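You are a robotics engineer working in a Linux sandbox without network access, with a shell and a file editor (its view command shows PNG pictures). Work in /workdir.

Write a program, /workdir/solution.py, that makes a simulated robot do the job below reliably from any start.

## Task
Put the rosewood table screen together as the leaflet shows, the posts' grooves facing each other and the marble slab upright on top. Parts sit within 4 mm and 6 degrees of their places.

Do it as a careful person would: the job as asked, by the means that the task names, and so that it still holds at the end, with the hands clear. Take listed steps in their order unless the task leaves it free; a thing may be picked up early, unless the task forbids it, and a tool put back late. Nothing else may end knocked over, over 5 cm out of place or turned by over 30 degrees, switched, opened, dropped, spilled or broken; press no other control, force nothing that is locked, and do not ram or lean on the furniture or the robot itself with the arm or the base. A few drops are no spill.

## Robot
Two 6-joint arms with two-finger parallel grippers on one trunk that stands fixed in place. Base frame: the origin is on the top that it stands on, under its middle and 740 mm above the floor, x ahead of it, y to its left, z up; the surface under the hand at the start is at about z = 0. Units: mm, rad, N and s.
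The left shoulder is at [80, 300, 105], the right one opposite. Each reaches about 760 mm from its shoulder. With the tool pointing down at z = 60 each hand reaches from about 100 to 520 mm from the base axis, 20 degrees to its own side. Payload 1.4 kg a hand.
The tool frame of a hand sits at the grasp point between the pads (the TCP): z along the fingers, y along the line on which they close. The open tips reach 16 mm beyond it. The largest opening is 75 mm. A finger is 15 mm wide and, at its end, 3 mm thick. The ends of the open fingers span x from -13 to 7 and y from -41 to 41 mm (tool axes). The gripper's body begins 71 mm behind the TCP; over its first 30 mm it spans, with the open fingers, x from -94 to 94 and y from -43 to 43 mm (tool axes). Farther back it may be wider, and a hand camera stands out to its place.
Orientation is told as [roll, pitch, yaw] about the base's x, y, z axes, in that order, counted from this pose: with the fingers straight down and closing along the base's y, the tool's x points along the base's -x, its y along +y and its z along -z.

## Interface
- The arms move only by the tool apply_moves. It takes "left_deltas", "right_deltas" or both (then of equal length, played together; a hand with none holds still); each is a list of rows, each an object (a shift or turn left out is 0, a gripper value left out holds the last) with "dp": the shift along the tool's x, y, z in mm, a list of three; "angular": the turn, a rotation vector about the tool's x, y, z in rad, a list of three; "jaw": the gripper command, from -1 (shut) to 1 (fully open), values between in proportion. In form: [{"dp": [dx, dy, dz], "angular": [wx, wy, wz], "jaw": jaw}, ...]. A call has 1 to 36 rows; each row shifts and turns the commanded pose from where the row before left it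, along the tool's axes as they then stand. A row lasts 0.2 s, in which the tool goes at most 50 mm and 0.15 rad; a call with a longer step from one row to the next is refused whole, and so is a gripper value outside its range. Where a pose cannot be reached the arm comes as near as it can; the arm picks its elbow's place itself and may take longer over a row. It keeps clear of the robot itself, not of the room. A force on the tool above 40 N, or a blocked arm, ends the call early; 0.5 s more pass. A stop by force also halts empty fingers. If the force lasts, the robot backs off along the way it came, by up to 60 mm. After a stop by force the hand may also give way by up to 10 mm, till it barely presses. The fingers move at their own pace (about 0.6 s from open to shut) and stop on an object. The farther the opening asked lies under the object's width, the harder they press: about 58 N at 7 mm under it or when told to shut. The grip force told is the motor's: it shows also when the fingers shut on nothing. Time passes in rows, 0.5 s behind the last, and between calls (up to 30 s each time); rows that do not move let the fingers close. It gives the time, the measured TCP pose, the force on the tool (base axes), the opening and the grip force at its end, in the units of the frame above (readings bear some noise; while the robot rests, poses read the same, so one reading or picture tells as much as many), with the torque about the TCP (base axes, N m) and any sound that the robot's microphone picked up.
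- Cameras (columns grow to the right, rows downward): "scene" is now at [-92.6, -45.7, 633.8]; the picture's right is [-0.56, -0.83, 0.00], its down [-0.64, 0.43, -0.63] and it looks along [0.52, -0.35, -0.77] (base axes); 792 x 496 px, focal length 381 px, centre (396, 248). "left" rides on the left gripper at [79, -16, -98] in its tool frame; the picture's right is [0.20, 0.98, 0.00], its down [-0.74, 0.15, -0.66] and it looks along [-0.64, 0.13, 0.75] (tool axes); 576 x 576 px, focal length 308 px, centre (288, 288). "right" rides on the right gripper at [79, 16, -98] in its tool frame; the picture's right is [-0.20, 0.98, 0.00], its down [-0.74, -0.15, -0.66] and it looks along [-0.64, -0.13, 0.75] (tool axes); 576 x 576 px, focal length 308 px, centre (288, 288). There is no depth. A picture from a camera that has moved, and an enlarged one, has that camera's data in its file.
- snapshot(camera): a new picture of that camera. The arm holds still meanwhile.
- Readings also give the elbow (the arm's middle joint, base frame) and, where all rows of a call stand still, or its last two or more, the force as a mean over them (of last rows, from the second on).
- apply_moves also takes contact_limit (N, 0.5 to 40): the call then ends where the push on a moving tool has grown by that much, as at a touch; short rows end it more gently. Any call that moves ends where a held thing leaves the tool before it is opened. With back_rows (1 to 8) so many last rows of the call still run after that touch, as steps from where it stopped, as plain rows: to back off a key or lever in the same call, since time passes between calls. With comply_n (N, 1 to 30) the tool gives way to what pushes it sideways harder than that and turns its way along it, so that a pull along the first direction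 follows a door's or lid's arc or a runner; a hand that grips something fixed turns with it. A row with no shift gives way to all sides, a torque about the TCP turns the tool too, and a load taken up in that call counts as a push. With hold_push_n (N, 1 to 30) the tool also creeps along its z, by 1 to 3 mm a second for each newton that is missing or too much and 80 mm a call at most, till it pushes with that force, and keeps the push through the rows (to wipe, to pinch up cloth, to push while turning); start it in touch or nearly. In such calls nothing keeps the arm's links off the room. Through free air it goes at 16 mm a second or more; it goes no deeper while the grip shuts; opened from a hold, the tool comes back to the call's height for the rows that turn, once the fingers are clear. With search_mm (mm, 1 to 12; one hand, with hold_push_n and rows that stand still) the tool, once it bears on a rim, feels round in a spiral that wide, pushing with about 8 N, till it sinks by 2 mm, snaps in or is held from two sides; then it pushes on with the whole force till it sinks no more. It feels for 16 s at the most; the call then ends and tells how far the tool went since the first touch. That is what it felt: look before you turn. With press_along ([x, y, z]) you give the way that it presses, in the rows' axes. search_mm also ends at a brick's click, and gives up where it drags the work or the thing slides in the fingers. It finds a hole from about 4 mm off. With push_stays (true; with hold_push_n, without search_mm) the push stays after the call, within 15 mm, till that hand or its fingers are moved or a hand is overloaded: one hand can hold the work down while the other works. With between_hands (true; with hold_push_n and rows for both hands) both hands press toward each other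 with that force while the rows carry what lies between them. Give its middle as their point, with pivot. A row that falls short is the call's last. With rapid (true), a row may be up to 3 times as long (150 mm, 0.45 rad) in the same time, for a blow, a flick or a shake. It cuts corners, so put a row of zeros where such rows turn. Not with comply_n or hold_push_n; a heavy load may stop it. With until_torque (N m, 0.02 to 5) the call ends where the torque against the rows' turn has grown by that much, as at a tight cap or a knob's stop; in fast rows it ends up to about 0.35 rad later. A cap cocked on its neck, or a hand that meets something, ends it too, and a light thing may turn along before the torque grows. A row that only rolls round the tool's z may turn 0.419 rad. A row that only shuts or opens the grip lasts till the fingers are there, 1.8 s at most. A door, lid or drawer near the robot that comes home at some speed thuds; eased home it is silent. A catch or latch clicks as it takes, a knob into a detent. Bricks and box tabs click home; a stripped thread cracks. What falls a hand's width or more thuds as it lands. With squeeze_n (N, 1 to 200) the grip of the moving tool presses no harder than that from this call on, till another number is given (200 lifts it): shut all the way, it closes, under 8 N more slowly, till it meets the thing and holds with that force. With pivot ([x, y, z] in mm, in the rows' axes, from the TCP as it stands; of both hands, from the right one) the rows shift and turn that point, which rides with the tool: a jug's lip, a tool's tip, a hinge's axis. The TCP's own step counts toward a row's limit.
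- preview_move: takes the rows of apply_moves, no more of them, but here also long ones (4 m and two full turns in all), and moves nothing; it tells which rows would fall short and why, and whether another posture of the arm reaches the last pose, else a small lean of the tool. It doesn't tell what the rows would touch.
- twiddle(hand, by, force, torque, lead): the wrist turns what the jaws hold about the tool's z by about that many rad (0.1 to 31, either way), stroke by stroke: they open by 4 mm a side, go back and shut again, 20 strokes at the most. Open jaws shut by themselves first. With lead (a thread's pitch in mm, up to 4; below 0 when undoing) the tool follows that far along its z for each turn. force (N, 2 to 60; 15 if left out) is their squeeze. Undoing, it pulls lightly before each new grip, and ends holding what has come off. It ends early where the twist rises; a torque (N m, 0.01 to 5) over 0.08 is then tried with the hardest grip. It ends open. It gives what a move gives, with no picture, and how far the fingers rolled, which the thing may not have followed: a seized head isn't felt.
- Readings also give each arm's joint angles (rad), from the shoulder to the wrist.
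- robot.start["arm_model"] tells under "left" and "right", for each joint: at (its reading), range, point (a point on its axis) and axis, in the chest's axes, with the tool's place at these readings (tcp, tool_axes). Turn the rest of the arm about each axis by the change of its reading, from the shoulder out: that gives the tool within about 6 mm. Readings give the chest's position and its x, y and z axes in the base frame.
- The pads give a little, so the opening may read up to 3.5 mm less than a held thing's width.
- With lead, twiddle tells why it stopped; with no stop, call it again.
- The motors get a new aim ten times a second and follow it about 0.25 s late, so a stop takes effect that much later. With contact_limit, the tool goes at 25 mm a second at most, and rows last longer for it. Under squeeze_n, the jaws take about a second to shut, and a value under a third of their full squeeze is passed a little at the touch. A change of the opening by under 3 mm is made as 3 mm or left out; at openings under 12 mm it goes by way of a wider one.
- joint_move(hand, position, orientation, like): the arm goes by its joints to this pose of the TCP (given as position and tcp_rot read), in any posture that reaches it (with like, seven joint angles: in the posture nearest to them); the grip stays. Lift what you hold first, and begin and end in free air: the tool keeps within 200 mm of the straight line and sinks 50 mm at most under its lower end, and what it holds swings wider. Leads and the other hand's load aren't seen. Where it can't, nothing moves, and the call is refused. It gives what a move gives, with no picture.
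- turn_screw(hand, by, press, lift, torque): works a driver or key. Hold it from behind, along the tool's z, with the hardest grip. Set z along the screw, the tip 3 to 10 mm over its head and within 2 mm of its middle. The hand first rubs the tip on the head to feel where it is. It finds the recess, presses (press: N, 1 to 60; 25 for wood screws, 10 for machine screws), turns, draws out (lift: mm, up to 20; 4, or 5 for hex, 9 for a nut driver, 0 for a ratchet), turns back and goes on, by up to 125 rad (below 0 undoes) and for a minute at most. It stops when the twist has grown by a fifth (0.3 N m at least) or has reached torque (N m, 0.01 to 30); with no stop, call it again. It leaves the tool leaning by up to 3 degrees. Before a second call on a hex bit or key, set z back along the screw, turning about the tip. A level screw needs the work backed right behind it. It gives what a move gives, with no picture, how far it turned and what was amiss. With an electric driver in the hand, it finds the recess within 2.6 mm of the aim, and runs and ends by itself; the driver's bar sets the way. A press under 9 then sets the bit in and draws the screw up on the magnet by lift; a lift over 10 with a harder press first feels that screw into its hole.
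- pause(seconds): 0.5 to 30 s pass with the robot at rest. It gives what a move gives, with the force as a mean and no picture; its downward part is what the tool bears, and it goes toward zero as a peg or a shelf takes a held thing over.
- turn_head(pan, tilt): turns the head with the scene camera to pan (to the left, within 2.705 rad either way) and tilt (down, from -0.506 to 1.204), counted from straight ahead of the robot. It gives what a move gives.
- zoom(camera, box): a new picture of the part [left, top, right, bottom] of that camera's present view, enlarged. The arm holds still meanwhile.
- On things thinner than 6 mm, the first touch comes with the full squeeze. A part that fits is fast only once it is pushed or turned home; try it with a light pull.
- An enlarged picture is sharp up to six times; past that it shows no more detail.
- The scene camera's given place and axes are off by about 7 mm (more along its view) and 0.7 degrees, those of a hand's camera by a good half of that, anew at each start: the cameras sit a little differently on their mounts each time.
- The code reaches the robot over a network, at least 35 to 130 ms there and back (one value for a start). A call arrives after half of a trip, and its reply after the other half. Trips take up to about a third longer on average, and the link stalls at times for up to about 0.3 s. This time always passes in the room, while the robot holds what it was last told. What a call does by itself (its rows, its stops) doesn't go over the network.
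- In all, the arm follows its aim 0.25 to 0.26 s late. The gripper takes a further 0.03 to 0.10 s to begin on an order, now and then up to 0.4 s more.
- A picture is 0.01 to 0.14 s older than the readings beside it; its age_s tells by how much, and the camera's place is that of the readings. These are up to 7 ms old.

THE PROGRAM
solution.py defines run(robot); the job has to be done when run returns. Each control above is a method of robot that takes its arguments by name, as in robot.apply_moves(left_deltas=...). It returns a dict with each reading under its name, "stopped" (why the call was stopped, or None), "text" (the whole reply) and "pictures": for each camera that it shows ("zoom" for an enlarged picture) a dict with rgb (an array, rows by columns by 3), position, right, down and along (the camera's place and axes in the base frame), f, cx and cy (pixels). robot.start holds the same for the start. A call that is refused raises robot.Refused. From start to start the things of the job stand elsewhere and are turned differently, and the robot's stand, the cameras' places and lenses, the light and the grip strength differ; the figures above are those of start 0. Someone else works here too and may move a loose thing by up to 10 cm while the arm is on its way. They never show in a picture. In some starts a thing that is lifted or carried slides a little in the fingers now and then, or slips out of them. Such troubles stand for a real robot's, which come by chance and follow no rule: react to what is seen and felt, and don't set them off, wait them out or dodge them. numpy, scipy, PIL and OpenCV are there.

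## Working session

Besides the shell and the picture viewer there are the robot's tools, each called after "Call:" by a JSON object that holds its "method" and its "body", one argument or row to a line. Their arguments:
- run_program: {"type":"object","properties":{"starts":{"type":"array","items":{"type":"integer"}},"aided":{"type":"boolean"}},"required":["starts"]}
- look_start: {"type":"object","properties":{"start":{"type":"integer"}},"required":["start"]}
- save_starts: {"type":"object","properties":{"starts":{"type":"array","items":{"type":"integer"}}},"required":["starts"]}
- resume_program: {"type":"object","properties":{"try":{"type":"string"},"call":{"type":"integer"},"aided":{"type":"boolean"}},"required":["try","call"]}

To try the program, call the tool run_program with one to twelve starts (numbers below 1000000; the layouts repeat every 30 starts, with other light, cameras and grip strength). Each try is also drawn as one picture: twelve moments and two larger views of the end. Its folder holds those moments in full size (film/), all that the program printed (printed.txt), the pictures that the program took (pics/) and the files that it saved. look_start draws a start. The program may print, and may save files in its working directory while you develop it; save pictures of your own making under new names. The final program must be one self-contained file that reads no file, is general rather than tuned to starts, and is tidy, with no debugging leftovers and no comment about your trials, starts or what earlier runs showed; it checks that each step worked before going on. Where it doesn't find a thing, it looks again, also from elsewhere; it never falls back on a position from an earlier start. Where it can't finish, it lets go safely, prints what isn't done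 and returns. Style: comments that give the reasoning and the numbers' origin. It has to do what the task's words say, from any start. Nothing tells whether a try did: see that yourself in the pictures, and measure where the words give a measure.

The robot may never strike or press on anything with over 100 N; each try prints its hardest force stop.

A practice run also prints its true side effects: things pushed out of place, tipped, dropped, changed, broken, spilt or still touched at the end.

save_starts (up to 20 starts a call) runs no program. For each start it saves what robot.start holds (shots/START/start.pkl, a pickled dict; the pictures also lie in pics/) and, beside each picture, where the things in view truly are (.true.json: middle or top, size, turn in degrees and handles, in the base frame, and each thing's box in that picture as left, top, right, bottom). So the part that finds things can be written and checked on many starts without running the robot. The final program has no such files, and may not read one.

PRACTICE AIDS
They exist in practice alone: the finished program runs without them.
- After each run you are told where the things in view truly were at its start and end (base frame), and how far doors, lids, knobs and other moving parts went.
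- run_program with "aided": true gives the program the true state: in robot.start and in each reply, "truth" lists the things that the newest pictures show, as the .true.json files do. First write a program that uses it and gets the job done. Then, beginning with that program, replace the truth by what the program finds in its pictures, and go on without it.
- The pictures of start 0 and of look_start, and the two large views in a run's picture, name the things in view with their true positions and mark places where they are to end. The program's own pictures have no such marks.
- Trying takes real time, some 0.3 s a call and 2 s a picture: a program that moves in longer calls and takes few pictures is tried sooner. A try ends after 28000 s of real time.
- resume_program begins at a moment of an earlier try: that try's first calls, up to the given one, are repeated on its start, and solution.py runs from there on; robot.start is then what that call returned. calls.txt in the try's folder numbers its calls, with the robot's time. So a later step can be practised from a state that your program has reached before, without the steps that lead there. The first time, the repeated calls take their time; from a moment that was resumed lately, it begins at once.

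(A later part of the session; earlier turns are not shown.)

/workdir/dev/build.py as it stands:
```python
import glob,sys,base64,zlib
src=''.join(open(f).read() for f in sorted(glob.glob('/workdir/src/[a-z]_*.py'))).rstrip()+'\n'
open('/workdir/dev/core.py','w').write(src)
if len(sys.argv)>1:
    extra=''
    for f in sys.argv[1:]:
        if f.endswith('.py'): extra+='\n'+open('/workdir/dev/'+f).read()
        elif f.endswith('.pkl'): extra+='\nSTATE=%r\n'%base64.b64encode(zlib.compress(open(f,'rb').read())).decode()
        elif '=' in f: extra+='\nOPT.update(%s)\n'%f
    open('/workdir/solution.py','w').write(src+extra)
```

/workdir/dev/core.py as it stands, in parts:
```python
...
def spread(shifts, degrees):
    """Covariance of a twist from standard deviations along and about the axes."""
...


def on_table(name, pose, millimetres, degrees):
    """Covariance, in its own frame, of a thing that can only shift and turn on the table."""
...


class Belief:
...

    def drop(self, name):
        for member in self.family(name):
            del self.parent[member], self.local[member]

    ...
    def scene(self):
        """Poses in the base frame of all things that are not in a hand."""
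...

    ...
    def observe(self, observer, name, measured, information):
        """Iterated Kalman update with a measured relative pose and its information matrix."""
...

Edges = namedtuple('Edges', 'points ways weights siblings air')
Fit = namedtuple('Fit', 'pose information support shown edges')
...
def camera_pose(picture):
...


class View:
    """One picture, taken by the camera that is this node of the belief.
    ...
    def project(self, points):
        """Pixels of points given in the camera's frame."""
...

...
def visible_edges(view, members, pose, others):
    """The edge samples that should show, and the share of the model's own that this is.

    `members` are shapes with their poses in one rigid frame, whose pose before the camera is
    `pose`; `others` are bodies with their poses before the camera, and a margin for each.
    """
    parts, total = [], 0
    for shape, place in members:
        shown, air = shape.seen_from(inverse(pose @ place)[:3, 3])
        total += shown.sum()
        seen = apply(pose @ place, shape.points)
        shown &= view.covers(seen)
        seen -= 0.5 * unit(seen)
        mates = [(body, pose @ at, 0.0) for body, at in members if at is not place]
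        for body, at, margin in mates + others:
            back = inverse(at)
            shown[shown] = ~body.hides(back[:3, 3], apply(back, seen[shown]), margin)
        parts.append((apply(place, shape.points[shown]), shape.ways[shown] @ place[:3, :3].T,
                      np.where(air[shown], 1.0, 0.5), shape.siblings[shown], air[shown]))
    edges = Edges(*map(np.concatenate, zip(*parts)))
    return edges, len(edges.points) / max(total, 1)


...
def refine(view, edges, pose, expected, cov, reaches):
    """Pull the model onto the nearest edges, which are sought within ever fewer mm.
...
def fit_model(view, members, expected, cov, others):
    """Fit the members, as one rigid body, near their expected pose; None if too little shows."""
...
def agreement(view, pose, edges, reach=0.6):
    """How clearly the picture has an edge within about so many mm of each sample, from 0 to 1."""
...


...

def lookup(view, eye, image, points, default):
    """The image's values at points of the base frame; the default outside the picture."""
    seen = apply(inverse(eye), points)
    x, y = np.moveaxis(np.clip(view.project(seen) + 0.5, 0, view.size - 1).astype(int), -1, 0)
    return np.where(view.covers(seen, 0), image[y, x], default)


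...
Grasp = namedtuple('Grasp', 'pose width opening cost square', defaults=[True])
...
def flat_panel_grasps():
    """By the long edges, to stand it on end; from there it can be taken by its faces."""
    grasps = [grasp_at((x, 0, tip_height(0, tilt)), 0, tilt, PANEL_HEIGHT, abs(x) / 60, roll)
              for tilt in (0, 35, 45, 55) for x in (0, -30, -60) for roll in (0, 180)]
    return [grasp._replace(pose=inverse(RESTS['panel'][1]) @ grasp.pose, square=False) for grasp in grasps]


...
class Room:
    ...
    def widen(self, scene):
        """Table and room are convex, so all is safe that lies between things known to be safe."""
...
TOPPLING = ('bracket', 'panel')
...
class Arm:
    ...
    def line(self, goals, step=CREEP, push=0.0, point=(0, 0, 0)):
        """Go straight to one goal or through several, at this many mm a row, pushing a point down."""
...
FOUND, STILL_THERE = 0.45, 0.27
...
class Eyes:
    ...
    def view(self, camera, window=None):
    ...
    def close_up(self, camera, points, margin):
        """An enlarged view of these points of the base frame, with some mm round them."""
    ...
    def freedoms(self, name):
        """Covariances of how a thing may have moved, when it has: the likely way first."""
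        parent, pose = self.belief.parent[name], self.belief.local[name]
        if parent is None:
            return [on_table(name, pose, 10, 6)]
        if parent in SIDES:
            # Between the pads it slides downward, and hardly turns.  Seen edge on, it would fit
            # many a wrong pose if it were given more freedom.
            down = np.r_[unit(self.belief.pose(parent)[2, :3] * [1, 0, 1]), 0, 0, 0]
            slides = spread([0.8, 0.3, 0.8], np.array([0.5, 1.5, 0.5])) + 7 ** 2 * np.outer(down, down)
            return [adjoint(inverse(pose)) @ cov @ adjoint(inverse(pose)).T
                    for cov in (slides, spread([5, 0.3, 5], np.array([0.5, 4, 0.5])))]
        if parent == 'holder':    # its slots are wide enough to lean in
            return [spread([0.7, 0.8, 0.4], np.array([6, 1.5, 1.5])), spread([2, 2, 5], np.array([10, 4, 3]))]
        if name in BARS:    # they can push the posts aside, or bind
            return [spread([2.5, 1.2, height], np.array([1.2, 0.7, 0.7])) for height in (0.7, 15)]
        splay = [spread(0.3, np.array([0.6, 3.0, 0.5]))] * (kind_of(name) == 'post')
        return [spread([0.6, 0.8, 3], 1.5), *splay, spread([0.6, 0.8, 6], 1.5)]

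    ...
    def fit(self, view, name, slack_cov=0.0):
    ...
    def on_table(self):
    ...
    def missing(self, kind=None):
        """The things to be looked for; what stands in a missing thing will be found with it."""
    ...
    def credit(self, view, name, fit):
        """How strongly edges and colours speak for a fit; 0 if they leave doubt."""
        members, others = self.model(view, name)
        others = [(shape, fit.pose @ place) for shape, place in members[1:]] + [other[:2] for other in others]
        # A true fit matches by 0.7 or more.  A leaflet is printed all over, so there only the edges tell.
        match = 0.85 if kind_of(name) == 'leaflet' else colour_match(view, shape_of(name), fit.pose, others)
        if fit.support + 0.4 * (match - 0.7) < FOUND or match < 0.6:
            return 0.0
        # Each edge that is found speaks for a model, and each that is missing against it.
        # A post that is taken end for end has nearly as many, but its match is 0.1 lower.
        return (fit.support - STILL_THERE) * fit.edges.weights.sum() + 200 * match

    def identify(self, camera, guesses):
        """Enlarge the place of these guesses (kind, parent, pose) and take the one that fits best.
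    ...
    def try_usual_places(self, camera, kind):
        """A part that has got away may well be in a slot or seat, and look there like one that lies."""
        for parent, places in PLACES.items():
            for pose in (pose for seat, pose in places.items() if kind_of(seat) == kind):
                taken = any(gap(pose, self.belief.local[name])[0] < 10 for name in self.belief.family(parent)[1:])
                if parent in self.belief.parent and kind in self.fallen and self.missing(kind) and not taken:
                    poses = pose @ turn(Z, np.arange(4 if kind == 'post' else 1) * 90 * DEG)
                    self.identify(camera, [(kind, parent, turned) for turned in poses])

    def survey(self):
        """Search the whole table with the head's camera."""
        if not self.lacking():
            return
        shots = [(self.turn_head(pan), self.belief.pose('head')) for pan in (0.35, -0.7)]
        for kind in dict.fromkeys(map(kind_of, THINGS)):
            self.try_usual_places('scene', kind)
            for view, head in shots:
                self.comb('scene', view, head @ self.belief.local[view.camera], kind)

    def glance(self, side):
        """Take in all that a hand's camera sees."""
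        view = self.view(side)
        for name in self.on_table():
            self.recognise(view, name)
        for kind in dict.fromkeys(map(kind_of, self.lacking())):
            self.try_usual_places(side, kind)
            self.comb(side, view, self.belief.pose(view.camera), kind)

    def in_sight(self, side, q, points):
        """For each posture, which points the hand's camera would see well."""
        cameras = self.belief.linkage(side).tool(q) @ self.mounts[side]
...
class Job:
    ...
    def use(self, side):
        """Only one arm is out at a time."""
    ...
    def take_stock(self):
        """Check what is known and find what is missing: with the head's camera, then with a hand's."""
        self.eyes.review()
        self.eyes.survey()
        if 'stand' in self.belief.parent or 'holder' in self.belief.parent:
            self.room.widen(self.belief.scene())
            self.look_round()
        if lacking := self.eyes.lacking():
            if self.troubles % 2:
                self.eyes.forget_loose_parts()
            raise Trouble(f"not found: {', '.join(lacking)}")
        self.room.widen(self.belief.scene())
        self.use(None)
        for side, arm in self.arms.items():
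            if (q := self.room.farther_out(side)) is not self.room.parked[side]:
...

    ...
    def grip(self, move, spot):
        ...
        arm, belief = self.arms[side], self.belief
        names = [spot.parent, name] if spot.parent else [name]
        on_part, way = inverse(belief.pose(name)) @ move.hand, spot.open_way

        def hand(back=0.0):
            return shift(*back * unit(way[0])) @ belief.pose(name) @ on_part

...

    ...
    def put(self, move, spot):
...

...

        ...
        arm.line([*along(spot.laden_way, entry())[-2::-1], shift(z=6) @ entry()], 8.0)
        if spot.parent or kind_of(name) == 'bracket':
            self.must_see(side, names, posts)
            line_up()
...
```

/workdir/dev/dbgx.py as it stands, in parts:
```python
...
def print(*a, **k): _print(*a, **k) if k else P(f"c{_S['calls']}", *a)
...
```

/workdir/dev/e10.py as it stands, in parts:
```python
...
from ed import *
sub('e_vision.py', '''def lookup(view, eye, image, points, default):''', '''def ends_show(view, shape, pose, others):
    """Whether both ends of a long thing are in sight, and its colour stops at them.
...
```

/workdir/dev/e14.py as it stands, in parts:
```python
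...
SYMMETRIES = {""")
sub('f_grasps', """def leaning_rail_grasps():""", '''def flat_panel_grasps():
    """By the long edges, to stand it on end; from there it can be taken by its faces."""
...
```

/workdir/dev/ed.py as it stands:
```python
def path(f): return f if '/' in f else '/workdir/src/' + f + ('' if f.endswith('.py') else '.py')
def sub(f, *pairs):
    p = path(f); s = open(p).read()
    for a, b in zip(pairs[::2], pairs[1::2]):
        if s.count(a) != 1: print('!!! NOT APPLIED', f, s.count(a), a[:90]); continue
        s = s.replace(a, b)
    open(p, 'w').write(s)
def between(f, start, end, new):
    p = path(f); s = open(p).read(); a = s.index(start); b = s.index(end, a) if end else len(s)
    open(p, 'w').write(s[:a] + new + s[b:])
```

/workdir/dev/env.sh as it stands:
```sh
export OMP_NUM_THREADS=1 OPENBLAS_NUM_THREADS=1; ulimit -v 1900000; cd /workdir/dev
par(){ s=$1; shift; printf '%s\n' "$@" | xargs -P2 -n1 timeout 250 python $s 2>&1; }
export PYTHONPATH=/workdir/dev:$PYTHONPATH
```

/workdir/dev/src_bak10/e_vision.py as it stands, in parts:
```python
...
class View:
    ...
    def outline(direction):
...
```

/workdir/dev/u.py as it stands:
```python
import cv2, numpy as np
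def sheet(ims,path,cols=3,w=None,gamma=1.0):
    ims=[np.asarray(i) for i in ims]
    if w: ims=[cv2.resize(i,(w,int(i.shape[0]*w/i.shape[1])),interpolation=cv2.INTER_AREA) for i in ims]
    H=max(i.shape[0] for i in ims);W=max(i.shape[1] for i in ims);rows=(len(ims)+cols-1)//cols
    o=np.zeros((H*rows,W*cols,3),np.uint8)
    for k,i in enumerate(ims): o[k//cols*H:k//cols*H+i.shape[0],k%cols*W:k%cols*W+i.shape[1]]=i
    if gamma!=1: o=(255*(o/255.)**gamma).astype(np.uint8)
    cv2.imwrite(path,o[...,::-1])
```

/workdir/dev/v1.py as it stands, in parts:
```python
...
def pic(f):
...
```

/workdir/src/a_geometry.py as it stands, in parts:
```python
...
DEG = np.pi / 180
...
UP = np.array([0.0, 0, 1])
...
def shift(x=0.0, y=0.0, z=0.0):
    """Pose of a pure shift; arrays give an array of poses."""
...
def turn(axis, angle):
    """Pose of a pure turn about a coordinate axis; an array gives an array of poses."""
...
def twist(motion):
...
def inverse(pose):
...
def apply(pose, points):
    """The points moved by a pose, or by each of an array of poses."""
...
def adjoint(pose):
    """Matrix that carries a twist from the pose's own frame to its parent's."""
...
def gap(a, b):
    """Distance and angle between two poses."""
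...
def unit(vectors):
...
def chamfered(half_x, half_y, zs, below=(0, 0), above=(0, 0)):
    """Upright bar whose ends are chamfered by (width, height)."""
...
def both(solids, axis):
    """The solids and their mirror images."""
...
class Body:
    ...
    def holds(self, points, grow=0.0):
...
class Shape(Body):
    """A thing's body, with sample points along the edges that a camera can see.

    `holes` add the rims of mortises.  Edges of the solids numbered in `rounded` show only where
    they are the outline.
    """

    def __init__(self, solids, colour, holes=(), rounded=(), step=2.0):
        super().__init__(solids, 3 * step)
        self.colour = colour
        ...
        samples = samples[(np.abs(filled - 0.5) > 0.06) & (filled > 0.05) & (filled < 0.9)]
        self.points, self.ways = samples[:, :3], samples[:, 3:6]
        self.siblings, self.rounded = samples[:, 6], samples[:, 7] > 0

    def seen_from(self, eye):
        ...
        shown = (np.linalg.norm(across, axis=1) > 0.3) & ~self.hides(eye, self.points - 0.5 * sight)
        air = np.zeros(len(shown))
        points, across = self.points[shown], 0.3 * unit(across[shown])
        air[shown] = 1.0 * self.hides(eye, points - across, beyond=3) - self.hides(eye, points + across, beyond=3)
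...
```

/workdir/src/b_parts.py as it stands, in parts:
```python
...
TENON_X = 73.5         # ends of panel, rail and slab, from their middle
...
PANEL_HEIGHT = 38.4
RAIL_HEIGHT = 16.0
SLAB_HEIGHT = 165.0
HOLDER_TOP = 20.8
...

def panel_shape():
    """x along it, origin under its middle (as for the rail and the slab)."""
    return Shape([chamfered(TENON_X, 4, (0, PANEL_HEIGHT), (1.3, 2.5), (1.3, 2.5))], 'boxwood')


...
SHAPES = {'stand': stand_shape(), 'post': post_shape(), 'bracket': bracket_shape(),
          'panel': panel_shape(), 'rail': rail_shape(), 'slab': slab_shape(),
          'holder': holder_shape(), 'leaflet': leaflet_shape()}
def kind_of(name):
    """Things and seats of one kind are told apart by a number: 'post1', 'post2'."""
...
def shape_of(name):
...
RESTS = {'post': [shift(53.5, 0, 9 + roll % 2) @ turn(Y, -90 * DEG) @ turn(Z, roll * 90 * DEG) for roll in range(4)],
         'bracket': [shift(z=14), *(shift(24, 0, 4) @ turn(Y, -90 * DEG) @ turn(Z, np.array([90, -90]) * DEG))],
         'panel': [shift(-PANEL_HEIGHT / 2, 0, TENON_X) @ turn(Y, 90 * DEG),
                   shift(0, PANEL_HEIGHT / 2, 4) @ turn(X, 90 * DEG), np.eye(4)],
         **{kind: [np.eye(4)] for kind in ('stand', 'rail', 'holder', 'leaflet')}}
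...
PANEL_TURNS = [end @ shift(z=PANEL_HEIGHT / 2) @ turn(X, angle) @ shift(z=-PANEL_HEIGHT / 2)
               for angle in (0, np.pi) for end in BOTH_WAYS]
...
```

View /tmp/a.png

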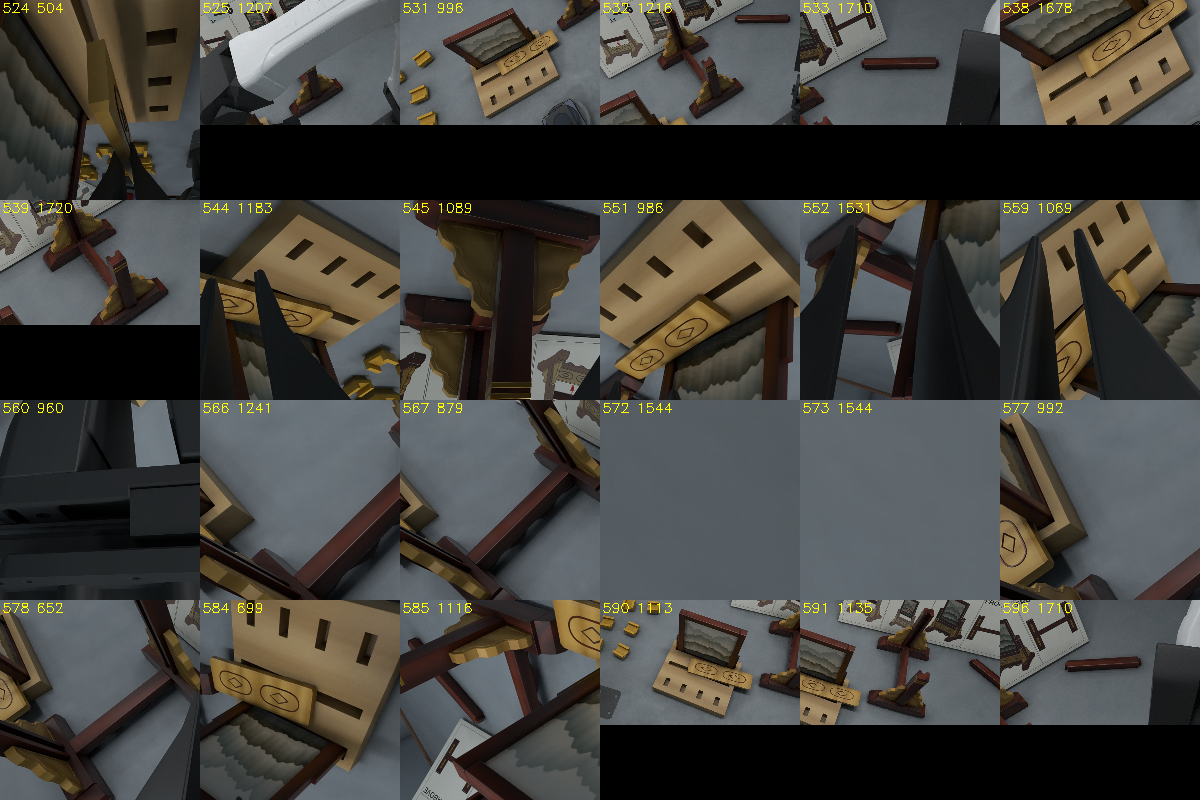

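```bash
cd /workdir/dev; . ./env.sh; cat > v2.py <<'E'
from v1 import *
ims=[]
for n in (551,584,590):
    p=pic(f'/workdir/runs/049_start152/pics/{n}_zoom.png');v=View('x',p,np.array([90,90,100.]));eye=camera_pose(p);best=None
    for yaw in range(0,180,10):
        P=shift(196,-5,20.8)@turn(Z,yaw*DEG)@RESTS['panel'][1]
        f=fit_model(v,[(SHAPES['panel'],np.eye(4))],inverse(eye)@P,on_table('panel',P,8,6)+spread(5,2),[])
        if f and (best is None or f.support>best.support): best=f
    print(n,best.support,(eye@best.pose).round(2))
    x,z=np.meshgrid(np.arange(-80,80,1/7),np.arange(44,-6,-1/7));side=np.sign(inverse(best.pose)[1,3])
    px=v.project(apply(best.pose,np.dstack([x,0*x+4*side,z]).reshape(-1,3))).reshape(*x.shape,2).astype(np.float32)
    im=cv2.remap(p['rgb'],px,None,cv2.INTER_CUBIC);np.save(f'/tmp/face{n}.npy',im)
    for X_ in range(-70,71,10): cv2.line(im,((X_+80)*7,0),((X_+80)*7,12),(255,255,0))
    for Z_ in (0,19.2,38.4): cv2.line(im,(0,int((44-Z_)*7)),(30,int((44-Z_)*7)),(255,255,0))
    ims.append(im)
sheet(ims,'/tmp/a.png',cols=1)
E
python v2.py
```

```text
551 0.5353399779626346 [[ 2.000e-02  1.000e-02  1.000e+00  1.901e+02]
 [ 1.000e+00 -3.000e-02 -2.000e-02  7.440e+00]
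 [ 3.000e-02  1.000e+00 -1.000e-02  1.487e+01]
 [ 0.000e+00  0.000e+00  0.000e+00  1.000e+00]]
584 0.4708475056205254 [[ 4.0000e-02  5.0000e-02  1.0000e+00  1.8168e+02]
 [ 1.0000e+00  1.0000e-02 -4.0000e-02  3.7700e+00]
 [-1.0000e-02  1.0000e+00 -5.0000e-02  1.4420e+01]
 [ 0.0000e+00  0.0000e+00  0.0000e+00  1.0000e+00]]
590 0.6605218566939586 [[ 1.0000e-02  2.0000e-02  1.0000e+00  1.6848e+02]
 [ 1.0000e+00  0.0000e+00 -1.0000e-02  3.6100e+00]
 [-0.0000e+00  1.0000e+00 -2.0000e-02  1.9790e+01]
 [ 0.0000e+00  0.0000e+00  0.0000e+00  1.0000e+00]]
```

View /tmp/a.png

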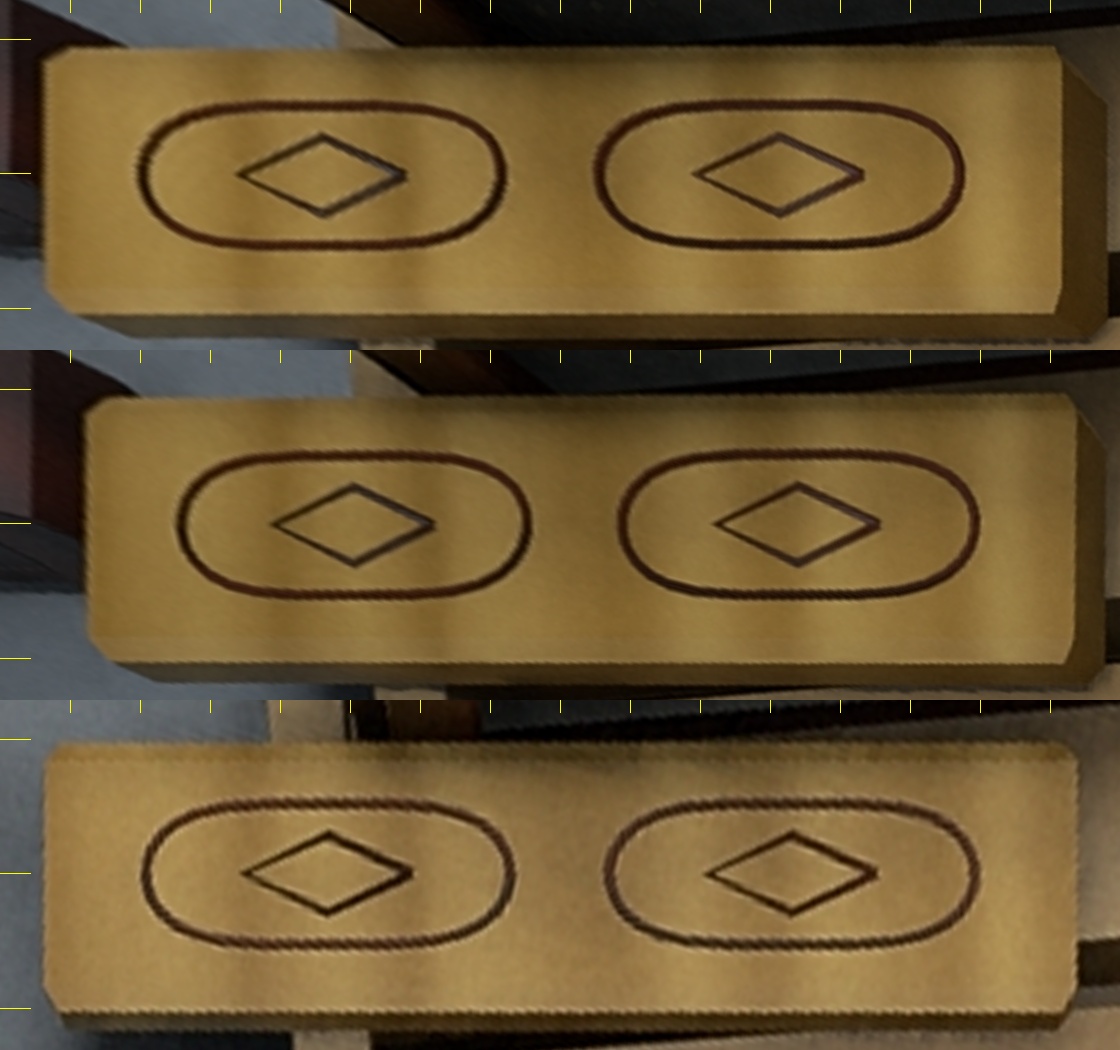

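```bash
cd /workdir/dev; . ./env.sh; cat > e15.py <<'E'
import sys; sys.path.insert(0,'/workdir/dev')
from ed import *
sub('a_geometry', '''    `holes` add the rims of mortises.  Edges of the solids numbered in `rounded` show only where
    they are the outline.
    """

    def __init__(self, solids, colour, holes=(), rounded=(), step=2.0):
''', '''    `holes` add the rims of mortises, and `carving` closed lines on its faces.  Edges of the solids
    numbered in `rounded` show only where they are the outline.
    """

    def __init__(self, solids, colour, holes=(), rounded=(), carving=(), step=2.0):
''',
'''        self.points, self.ways = samples[:, :3], samples[:, 3:6]
        self.siblings, self.rounded = samples[:, 6], samples[:, 7] > 0
''', '''        carved = [[*(a + b) / 2, *unit(b - a), len(line), 0] for line in carving for a, b in zip(line, [*line[1:], line[0]])]
        self.carved = np.arange(len(samples) + len(carved)) >= len(samples)
        samples = np.array([*samples, *carved])
        self.points, self.ways = samples[:, :3], samples[:, 3:6]
        self.siblings, self.rounded = samples[:, 6], samples[:, 7] > 0
''',
'''        air = np.zeros(len(shown))
''', '''        # The two edges of a carved line run together on a face that is seen at under 30 degrees.
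        shown[self.carved] &= ~self.holds((self.points - 3 * sight)[self.carved], 1.5)
        air = np.zeros(len(shown))
''')
sub('b_parts', '''def panel_shape():
    """x along it, origin under its middle (as for the rail and the slab)."""
    return Shape([chamfered(TENON_X, 4, (0, PANEL_HEIGHT), (1.3, 2.5), (1.3, 2.5))], 'boxwood')
''', '''def oval(side):
    """The outer (1) or inner (-1) edge of a carved oval, from its middle."""
    angles = (np.arange(7) - 3) * np.pi / 6
    end = np.c_[9 + (17 + 0.85 * side) * np.cos(angles), (10 + 0.85 * side) * np.sin(angles)]
    half = np.vstack([end, [(x, end[-1, 1]) for x in (3, -3)]])
    return np.vstack([half, -half])


def panel_shape():
    """x along it, origin under its middle (as for the rail and the slab)."""
    ovals = [np.insert(oval(side) + [OVAL_X, PANEL_HEIGHT / 2], Y, 4, axis=1) for side in (1, -1)]
    return Shape([chamfered(TENON_X, 4, (0, PANEL_HEIGHT), (1.3, 2.5), (1.3, 2.5))], 'boxwood',
                 carving=both(both(ovals, X), Y))
''', '''RAIL_HEIGHT = 16.0
''', '''OVAL_X = 33.1          # middles of the ovals that are carved in its faces
RAIL_HEIGHT = 16.0
''')
sub('e_vision', '''def lookup(view, eye''', '''def moments_of(outline):
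    """Area, centroid and covariance of what lies within an outline."""
    m = cv2.moments(outline.astype(np.float32))
    area = max(m['m00'], 1e-9)
    return area, np.array([m['m10'], m['m01']]) / area, np.array([[m['mu20'], m['mu11']], [m['mu11'], m['mu02']]]) / area


def carved_faces(view):
    """Poses before the camera at which the panel's ovals would match a pair of thin dark rings."""
    bright = view.channels[..., 0]
    dark = bright < 0.85 * cv2.morphologyEx(bright, cv2.MORPH_CLOSE, np.ones((13, 13)))
    outlines, tree = cv2.findContours(dark.astype(np.uint8), cv2.RETR_CCOMP, cv2.CHAIN_APPROX_SIMPLE)
    rings = [moments_of(outline) for k, outline in enumerate(outlines) if tree[0, k, 2] >= 0
             and cv2.contourArea(outline) > max(0.92 * cv2.contourArea(cv2.convexHull(outline)), 300)]

    def marks(rings):
        """Points that stay the same in a slanted view: on the line between the rings, and farthest off it."""
        along = unit(rings[1][1] - rings[0][1])
        across = along[::-1] * [-1, 1]
        return np.array([middle + sign * reach for _, middle, cov in rings for sign in (1, -1) for reach in (
            along / np.sqrt(along @ np.linalg.solve(cov, along)), cov @ across / np.sqrt(across @ cov @ across))])

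    model = np.insert(marks([moments_of(oval(1) + [x, 0]) for x in (-OVAL_X, OVAL_X)]), Z, 0, axis=1)
    for pair in itertools.combinations(rings, 2):
        _, turns, shifts, errors = cv2.solvePnPGeneric(model, (marks(pair) - view.middle) / view.focal, np.eye(3), None,
                                                       flags=cv2.SOLVEPNP_IPPE)
        for rotation, place, error in zip(turns, shifts, errors):
            if error * place[2] < 0.6:
                yield twist(np.vstack([place, rotation])[:, 0]) @ turn(X, np.pi) @ shift(z=-8) @ RESTS['panel'][1]


def lookup(view, eye''')
E
python e15.py && python build.py && cat > v3.py <<'E'
from v1 import *
import time,sys
np.set_printoptions(precision=1,suppress=True,linewidth=200)
print(len(SHAPES['panel'].points),SHAPES['panel'].carved.sum())
fs=sorted(f for f in glob.glob('/workdir/runs/049_start152/pics/*zoom.png') if 520<=int(f.split('/')[-1][:3])<=700)
for f in fs:
    p=pic(f);v=View('x',p,np.array([90,90,100.]));eye=camera_pose(p);t=time.time();F=list(carved_faces(v));t=time.time()-t
    for T in F:
        P=eye@T;c=(P@[0,0,19.2,1])[:3];s=''
        if -10<c[2]<90:
            into=adjoint(shift(z=19.2));fit=fit_model(v,[(SHAPES['panel'],np.eye(4))],T,into@spread(8,4)@into.T,[])
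            if fit: Q=eye@fit.pose;s=f'-> {fit.support:.2f} {(Q@[0,0,19.2,1])[:3]} {Q[:3,1]*57.3} sd {np.sqrt(np.linalg.inv(fit.information).diagonal())*[1,1,1,57,57,57]}'
        print(f.split('/')[-1][:3],int(p['f']),'%.2fs'%t,c,P[:3,1]*57.3,s)
E
python v3.py
```

```text
806 144
531 996 0.00s [-250.8  -85.8  917.7] [51.3 -5.1 24.9] 
531 996 0.00s [-211.   -77.3  856.1] [-51.3   5.1 -24.9] 
531 996 0.00s [198.    7.7  23.7] [-0.4 -0.8 57.3] -> 0.63 [198.9   7.3  22.1] [-0.  -1.9 57.3] sd [0.2 1.3 0.6 0.8 0.5 0.9]
531 996 0.00s [201.1   8.   25.2] [-45.3  -7.2  34.4] -> 0.50 [201.3   7.5  19.3] [-48.8  -7.8  29. ] sd [0.2 1.6 1.  0.8 0.7 1.1]
531 996 0.00s [-248.6  -53.2  914.1] [51.2 -4.1 25.4] 
531 996 0.00s [-210.9  -51.9  856.6] [-51.2   4.1 -25.4] 
538 1678 0.00s [-243.4  -96.2  922. ] [51.3 -9.7 23.6] 
538 1678 0.00s [-196.1  -85.   843.6] [-51.3   9.7 -23.6] 
538 1678 0.00s [198.2   7.7  24.7] [-0.5 -0.6 57.3] -> 0.56 [200.4   7.7  20.3] [-0.6 -0.  57.3] sd [0.4 1.9 0.9 0.9 0.6 1.2]
538 1678 0.00s [201.2   8.   26.2] [-44.6  -8.5  34.9] -> 0.44 [197.7   6.1  30.5] [-45.3  -7.7  34.2] sd [0.4 2.2 1.  1.1 0.7 1.2]
538 1678 0.00s [-240.1  -64.1  916. ] [ 50.7 -11.1  24.3] 
538 1678 0.00s [-191.3  -62.   834.2] [-50.7  11.1 -24.3] 
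551 986 0.00s [-16.6 420.7 364. ] [ 22.5 -25.1  46.3] 
551 986 0.00s [ 35.4 319.5 294. ] [-22.5  25.1 -46.3] 
551 986 0.00s [209.6   6.2  13.8] [-0.5 -1.8 57.3] -> 0.53 [211.5   1.8  10.8] [ 0.1 -1.5 57.3] sd [1.3 1.4 0.9 0.5 0.3 0.3]
551 986 0.00s [ -9.1 368.6 350.1] [ 21.4 -30.3  43.7] 
551 986 0.00s [ 54.2 273.2 263.7] [-21.4  30.3 -43.7] 
584 699 0.00s [  1.4 291.9 366.6] [ 42.3 -15.9  35.2] 
584 699 0.00s [ 48.1 237.3 299.1] [-42.3  15.9 -35.2] 
584 699 0.00s [202.4   3.4  10.2] [ 0.7 -1.1 57.3] -> 0.51 [204.3   0.4   7.2] [ 1.2 -0.5 57.3] sd [1.  1.2 0.7 0.5 0.2 0.4]
584 699 0.00s [ -2.7 341.1 376.4] [ 39.8 -15.9  38.1] 
584 699 0.00s [ 36.3 277.5 321.4] [-39.8  15.9 -38.1] 
590 1113 0.00s [-213.3   39.5  863.7] [48.8 21.3 21.2] 
590 1113 0.00s [-152.4   33.   752.2] [-48.8 -21.3 -21.2] 
590 1113 0.00s [186.4   3.1  22. ] [ 0.7  0.8 57.3] -> 0.63 [187.7   3.5  19.4] [ 0.6  0.9 57.3] sd [0.3 1.2 0.6 0.8 0.5 1. ]
590 1113 0.00s [189.5   3.1  23.5] [-44.7   1.9  35.9] -> 0.47 [188.1   3.8  20. ] [-37.8   2.4  43. ] sd [0.2 1.8 0.6 1.3 0.6 1.8]
590 1113 0.00s [-218.5   12.2  873.6] [48.8 18.5 23.6] 
590 1113 0.00s [-162.2   17.7  772.6] [-48.8 -18.5 -23.6] 
591 1135 0.01s [-217.9   40.5  873.3] [49.7 18.3 21.9] 
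591 1135 0.01s [-160.8   34.3  770.1] [-49.7 -18.3 -21.9] 
591 1135 0.01s [-116.6   18.8  641. ] [26.7 48.9 13.7] 
591 1135 0.01s [186.4   3.1  21.7] [ 1.   0.6 57.3] -> 0.63 [186.    3.9  23. ] [ 1.3  0.8 57.3] sd [0.4 2.3 1.1 0.9 0.7 1.4]
591 1135 0.01s [189.6   3.1  23.3] [-44.9   2.1  35.6] -> 0.47 [186.6   4.3  23.5] [-39.    3.4  41.9] sd [0.3 2.7 0.9 1.4 0.7 2.2]
591 1135 0.01s [-169.7   26.   723.4] [32.9 43.1 18.6] 
591 1135 0.01s [-217.    12.2  870.6] [48.6 19.3 23.5] 
591 1135 0.01s [-160.2   17.9  768.4] [-48.6 -19.3 -23.5] 
591 1135 0.01s [-102.2   15.6  642.5] [-11.3  55.4  -9.2] 
591 1135 0.01s [-91.6  15.2 626.4] [-8.  56.1 -8.3] 
597 1686 0.00s [-237.7  -94.4  910.7] [ 50.8 -13.3  22.9] 
597 1686 0.00s [-184.9  -82.   820.6] [-50.8  13.3 -22.8] 
597 1686 0.00s [198.    7.8  24.7] [-0.5 -0.8 57.3] -> 0.56 [200.5   7.8  20. ] [-0.8  0.1 57.3] sd [0.4 1.9 0.8 0.9 0.6 1.2]
597 1686 0.00s [201.1   8.   26.2] [-44.6  -8.4  35. ] -> 0.44 [198.5   6.9  28.8] [-45.  -10.7  33.8] sd [0.3 2.7 1.3 1.1 0.5 1. ]
597 1686 0.00s [-243.5  -64.9  923.2] [51.1 -8.3 24.6] 
597 1686 0.00s [-199.2  -62.8  850.5] [-51.1   8.3 -24.6] 
603 986 0.00s [  52.9 -329.1  349.4] [14.2 34.7 43.4] 
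603 986 0.00s [  99.1 -216.1  255. ] [-14.2 -34.7 -43.4] 
603 986 0.00s [196.1 -16.6  28.3] [-0.3  0.9 57.3] -> 0.63 [196.7 -13.8  27. ] [ 0.3  1.1 57.3] sd [1.2 1.3 0.6 0.6 0.2 0.4]
603 986 0.00s [  53.3 -288.9  345.4] [15.2 40.6 37.4] 
608 986 0.00s [  51.3 -331.8  352. ] [18.4 32.8 43.2] 
608 986 0.00s [  97.5 -220.6  259.1] [-18.4 -32.8 -43.2] 
608 986 0.00s [196.  -16.7  28.3] [-0.2  1.  57.3] -> 0.63 [196.6 -13.8  27. ] [ 0.3  1.2 57.3] sd [1.1 1.3 0.6 0.6 0.2 0.4]
608 986 0.00s [  53.2 -288.9  345.4] [15.2 40.6 37.4] 
632 1026 0.00s [ 257.5 -471.8  415.7] [29.7 32.4 36.7] 
632 1026 0.00s [ 249.4 -377.7  352.1] [-29.7 -32.4 -36.7] 
644 1110 0.01s [-219.6   40.8  877.7] [50.  17.1 22.1] 
644 1110 0.01s [-162.8   34.5  775.2] [-50.  -17.1 -22.1] 
644 1110 0.01s [186.4   3.2  21.9] [ 0.9  0.2 57.3] -> 0.63 [187.7   3.6  19.5] [ 0.6  1.  57.3] sd [0.3 1.2 0.6 0.8 0.5 1. ]
644 1110 0.01s [189.5   3.1  23.4] [-44.7   2.5  35.7] -> 0.48 [187.8   3.9  20.7] [-37.9   3.   42.9] sd [0.2 1.9 0.6 1.3 0.6 1.7]
644 1110 0.01s [-227.1   12.   892.4] [50.4 12.3 24.2] 
644 1110 0.01s [-176.9   16.3  804.8] [-50.5 -12.3 -24.2] 
645 1135 0.01s [-216.9   40.2  872. ] [49.6 18.8 21.8] 
645 1135 0.01s [-158.2   33.8  765.5] [-49.6 -18.8 -21.8] 
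645 1135 0.01s [-119.4   19.   645.7] [26.8 48.7 13.8] 
645 1135 0.01s [186.6   3.2  21.3] [ 0.8  0.3 57.3] -> 0.63 [185.9   4.   23.1] [ 1.4  0.7 57.3] sd [0.4 2.4 1.1 1.  0.7 1.3]
645 1135 0.01s [189.8   3.1  22.8] [-44.7   2.4  35.8] -> 0.47 [186.7   4.3  23.2] [-38.9   3.3  42. ] sd [0.3 2.7 0.9 1.4 0.7 2.2]
645 1135 0.01s [-178.7   27.3  739.8] [33.5 42.4 19. ] 
645 1135 0.01s [-219.2   12.   876.1] [49.  17.8 23.7] 
645 1135 0.01s [-163.5   17.4  776.1] [-49.1 -17.8 -23.6] 
645 1135 0.01s [-103.    15.5  644.2] [-10.7  55.6  -8.8] 
645 1135 0.01s [-91.9  15.1 627.3] [-7.9 56.2 -8.1] 
651 1678 0.00s [-241.8  -95.8  919.4] [ 51.2 -10.7  23.4] 
651 1678 0.00s [-192.9  -84.3  837.7] [-51.2  10.7 -23.4] 
651 1678 0.00s [198.2   7.7  24.5] [-0.6 -0.8 57.3] -> 0.57 [200.1   7.5  20.8] [-0.4  0.2 57.3] sd [0.4 2.  0.9 0.9 0.6 1.2]
651 1678 0.00s [201.3   8.   25.9] [-44.5  -8.4  35.1] -> 0.45 [198.5   5.9  23.1] [-44.   -8.8  35.7] sd [0.2 2.5 1.1 1.2 0.6 1. ]
651 1678 0.00s [-241.7  -64.5  920. ] [50.9 -9.6 24.4] 
651 1678 0.00s [-195.3  -62.4  843. ] [-50.9   9.6 -24.4] 
657 1224 0.00s [ 181.7 -296.4  311.5] [-5.8 39.3 41.3] 
657 1224 0.00s [200.9 -23.6  25. ] [-0.3  2.1 57.3] -> 0.62 [201.  -19.2  22.4] [-0.2  2.1 57.3] sd [1.5 1.8 0.1 0.8 0.1 0.4]
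657 1224 0.00s [ 180.9 -284.4  317. ] [-4.3 45.2 34.9] 
663 949 0.00s [  16.8 -263.8  402.3] [16.4 43.5 33.5] 
663 949 0.00s [198.7 -10.5  30.1] [ 0.4 -0.8 57.3] -> 0.57 [199.1  -9.   29.6] [ 0.8 -0.8 57.3] sd [1.3 2.2 1.  0.8 0.3 0.6]
663 949 0.00s [  17.3 -296.6  402.4] [13.3 39.  39.8] 
663 949 0.00s [  76.7 -189.2  289.4] [-13.3 -39.  -39.8] 
670 762 0.00s [ 35.8 432.1 386.2] [ 43.  -13.8  35.3] 
670 762 0.00s [ 60.6 376.5 347.5] [-43.   13.8 -35.3] 
670 762 0.00s [199.7   6.7  12.2] [ 1.1 -1.8 57.3] -> 0.54 [201.2   3.4   9.6] [ 1.2 -1.4 57.3] sd [1.3 1.4 0.6 0.5 0.2 0.3]
670 762 0.00s [ 36.9 383.6 379.7] [ 42.9 -16.3  34.3] 
670 762 0.00s [ 69.8 323.9 323.7] [-42.9  16.3 -34.3] 
```

```bash
cd /workdir/dev; . ./env.sh; cat > v4.py <<'E'
from v1 import *
ims=[]
for n in (551,584,603,538):
    p=pic(f'/workdir/runs/049_start152/pics/{n}_zoom.png');v=View('x',p,np.array([90,90,100.]));eye=camera_pose(p)
    T=max((T for T in carved_faces(v) if (eye@T)[2,3]<90),key=lambda T:(eye@T)[2,1])
    x,z=np.meshgrid(np.arange(-80,80,1/7),np.arange(44,-6,-1/10*1.43));
    px=v.project(apply(T,np.dstack([x,0*x+4,z]).reshape(-1,3))).reshape(*x.shape,2).astype(np.float32)
    im=cv2.remap(p['rgb'],px,None,cv2.INTER_CUBIC);s=SHAPES['panel']
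    for q in s.points[(s.points[:,1]>2)]: cv2.circle(im,(int(round((q[0]+80)*7)),int(round((44-q[2])*7))),1,(0,255,255),-1)
    ims.append(im[:,:])
sheet(ims[:3],'/tmp/a.png',cols=1)
E
python v4.py
```

```text
(no output)
```

View /tmp/a.png

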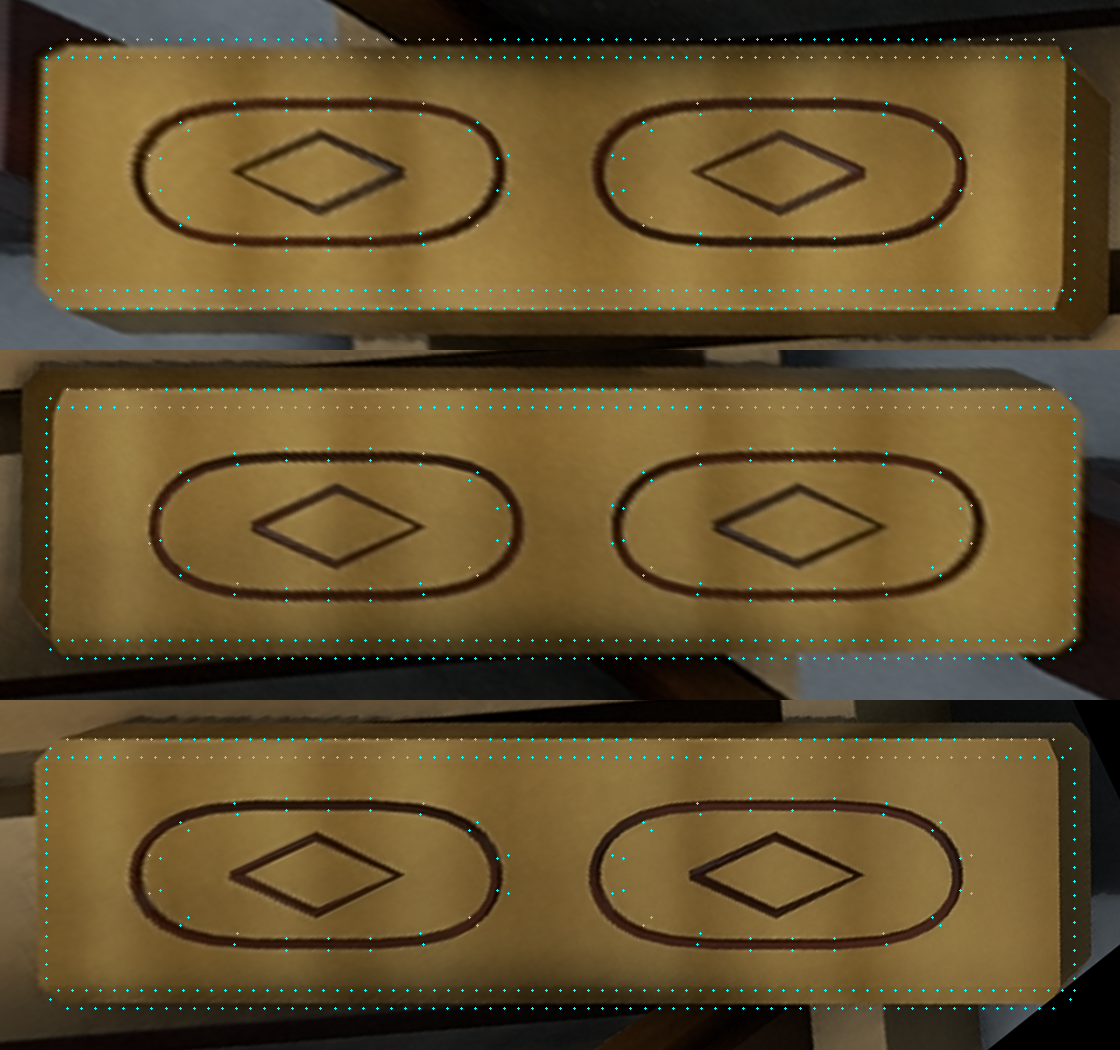

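```bash
cd /workdir/dev; . ./env.sh; cat > v5.py <<'E'
from v1 import *
import copy
np.set_printoptions(precision=2,suppress=True,linewidth=200)
base=Shape(SHAPES['panel'].solids,'boxwood')
def shape(X_,s,a,b,h,w):
    lines=[]
    for side in (1,-1):
        an=(np.arange(13)-6)*np.pi/12;end=np.c_[s+(a+w*side)*np.cos(an),(b+w*side)*np.sin(an)];half=np.vstack([end,[(x*s,end[-1,1]) for x in (.5,0,-.5)]])
        lines.append(np.insert(np.vstack([half,-half])+[X_,19.2],Y,4+h,axis=1))
    lines=both(both(lines,X),Y);c=np.array([[*(p+q)/2,*unit(q-p),len(l),0] for l in lines for p,q in zip(l,[*l[1:],l[0]])])
    S=copy.copy(base);S.points=np.vstack([base.points,c[:,:3]]);S.ways=np.vstack([base.ways,c[:,3:6]]);S.siblings=np.r_[base.siblings,c[:,6]];S.rounded=np.r_[base.rounded,c[:,7]>0];S.carved=np.arange(len(S.points))>=len(base.points);return S
V=[]
for n in (551,584,603,538,590,663,657):
    p=pic(f'/workdir/runs/049_start152/pics/{n}_zoom.png');v=View('x',p,np.array([90,90,100.]));eye=camera_pose(p)
    V.append([v,max((T for T in carved_faces(v) if (eye@T)[2,3]<90),key=lambda T:(eye@T)[2,1])])
into=adjoint(shift(z=19.2));cov=into@spread(3,1.5)@into.T
def score(par,upd=False):
    S=shape(*par);out=[]
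    for it in V:
        v,T=it;e,_=visible_edges(v,[(S,np.eye(4))],T,[]);T2,_,s=refine(v,e,T,T,cov,(1.2,0.8,.5,.4));out.append(s)
        if upd: it[1]=T2
    return np.mean(out),out
par=np.array([33.1,9,17,10,0.5,0.75]);best=score(par,True)[0]
for step in (0.4,0.2,0.1):
  for rep in range(3):
    for k in range(6):
        for sg in (1,-1):
            q=par.copy();q[k]+=sg*step*(3 if k==1 else 1)
            if k==1:q[2]-=sg*step*3
            s=score(q)[0]
            if s>best:best,par=s,q
    best=score(par,True)[0]
  print(par,best)
print(np.array(score(par)[1]))
E
python v5.py
```

```text
[33.1  11.4  15.   10.    0.1   0.75] 0.631501135740282
[33.3  11.4  15.   10.    0.1   0.75] 0.6357388317848456
[33.2  11.1  15.3  10.   -0.    0.75] 0.6365937435863233
[0.56 0.55 0.67 0.64 0.69 0.64 0.7 ]
```

```bash
cd /workdir/dev; . ./env.sh; cat > e16.py <<'E'
import sys; sys.path.insert(0,'/workdir/dev')
from ed import *
between('b_parts','def oval(side):','def panel_shape','''def oval(side):
    """The outer (1) or inner (-1) edge of a carved oval, from its middle."""
    angles = np.arange(-6, 7) * np.pi / 12
    end = np.c_[11.1 + (15.3 + 0.75 * side) * np.cos(angles), (10 + 0.75 * side) * np.sin(angles)]
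    half = np.vstack([end, [(x, end[-1, 1]) for x in (5.5, 0, -5.5)]])
    return np.vstack([half, -half])


''')
sub('b_parts','OVAL_X = 33.1 ','OVAL_X = 33.2 ')
sub('d_belief','''    def drop(self, name):''','''    def relabel(self, name, symmetry):
        """Count a thing's pose in another frame, in which it looks the same."""
        slot, into = self.slots[name], adjoint(inverse(symmetry))
        self.local[name] = self.local[name] @ symmetry
        self.cov[slot] = into @ self.cov[slot]
        self.cov[:, slot] = self.cov[:, slot] @ into.T

    def drop(self, name):''')
sub('e_vision',"'points ways weights siblings air'","'points ways weights siblings air carved'",
'''shape.siblings[shown], air[shown]))''','''shape.siblings[shown], air[shown], shape.carved[shown]))''')
sub('f_grasps','''    return [grasp._replace(pose=inverse(RESTS['panel'][1]) @ grasp.pose, square=False) for grasp in grasps]''',
'''    return [Grasp(inverse(RESTS['panel'][1]) @ pose, width, width + 10, cost, False) for pose, width, _, cost, _ in grasps]''')
sub('i_eyes','''            return [on_table(name, pose, 10, 6)]
''','''            slides, into = on_table(name, pose, 10, 6), adjoint(shift(*shape_of(name).centre))
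            return [slides] + [0.5 * slides + into @ spread(5, 2.5) @ into.T] * (name == 'panel')    # it may lean
''',
'''        if fit.support + 0.4 * (match - 0.7) < FOUND or match < 0.6:
            return 0.0
''','''        if fit.support + 0.4 * (match - 0.7) < FOUND or match < 0.6:
            return 0.0
        # The empty slot has the panel's colour and edges like its own, but no carving.
        carving = agreement(view, fit.pose, fit.edges)[fit.edges.carved]
        if name == 'panel' and carving.sum() < 0.35 * carving.size + 4:
            return 0.0
''',
'''                    self.identify(camera, [(kind, parent, turned) for turned in poses])
''','''                    self.identify(camera, [(kind, parent, turned) for turned in poses])
        if kind == 'panel' and kind in self.fallen and self.missing(kind):
            self.try_carving(camera)

    def try_carving(self, camera):
        """A fallen panel may lie on the holder or lean on anything; its carving tells how."""
        view = self.close_up(camera, self.last_seen['panel'][None], 130)
        poses = [max(self.belief.pose(view.camera) @ pose @ PANEL_TURNS, key=lambda pose: pose[2, Z])
                 for pose in carved_faces(view)]
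        if guesses := [('panel', None, pose) for pose in poses if -20 < pose[2] @ [*SHAPES['panel'].centre, 1] < 100]:
            self.identify(camera, guesses)

    def ground_panel(self):
        """One view leaves the height of a fallen panel in doubt, but it rests on the table or the holder."""
        belief, skin = self.belief, SHAPES['panel'].skin
        for _ in range(3):
            pose = belief.pose('panel')
            over = SHAPES['holder'].holds(apply(inverse(belief.pose('holder')) @ pose, skin) * [1, 1, 0] + 10 * UP, -3.0)
            heights = apply(pose, skin)[:, 2] - HOLDER_TOP * over
            if abs(heights.min()) < 8:
                rate = np.r_[pose[2, :3], np.cross(skin[heights.argmin()], pose[2, :3])]
                belief.observe(None, 'panel', shift(z=-heights.min()) @ pose, np.outer(rate, rate) / 0.5 ** 2)
''')
sub('j_job','''        self.room.widen(self.belief.scene())
        self.use(None)
''','''        if 'panel' in self.eyes.on_table():
            self.eyes.ground_panel()
        self.room.widen(self.belief.scene())
        self.use(None)
''',
'''        names = [spot.parent, name] if spot.parent else [name]
        on_part, way''','''        names = [spot.parent, name] if spot.parent else [name]
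        if name == 'panel':
            belief.relabel(name, min(PANEL_TURNS, key=lambda turned: gap(belief.local[name] @ turned, spot.pose)[1]))
        on_part, way''',
'''        if spot.parent or kind_of(name) == 'bracket':
''','''        if spot.parent or kind_of(name) in TOPPLING:
''')
E
python e16.py && python build.py && python build.py dbg.py maxtroubles=6 ../runs/049_start152/state_465.pkl; cat build.py | head -40
```

```text
import glob,sys,base64,zlib
src=''.join(open(f).read() for f in sorted(glob.glob('/workdir/src/[a-z]_*.py'))).rstrip()+'\n'
open('/workdir/dev/core.py','w').write(src)
if len(sys.argv)>1:
    extra=''
    for f in sys.argv[1:]:
        if f.endswith('.py'): extra+='\n'+open('/workdir/dev/'+f).read()
        elif f.endswith('.pkl'): extra+='\nSTATE=%r\n'%base64.b64encode(zlib.compress(open(f,'rb').read())).decode()
        elif '=' in f: extra+='\nOPT.update(%s)\n'%f
    open('/workdir/solution.py','w').write(src+extra)
```

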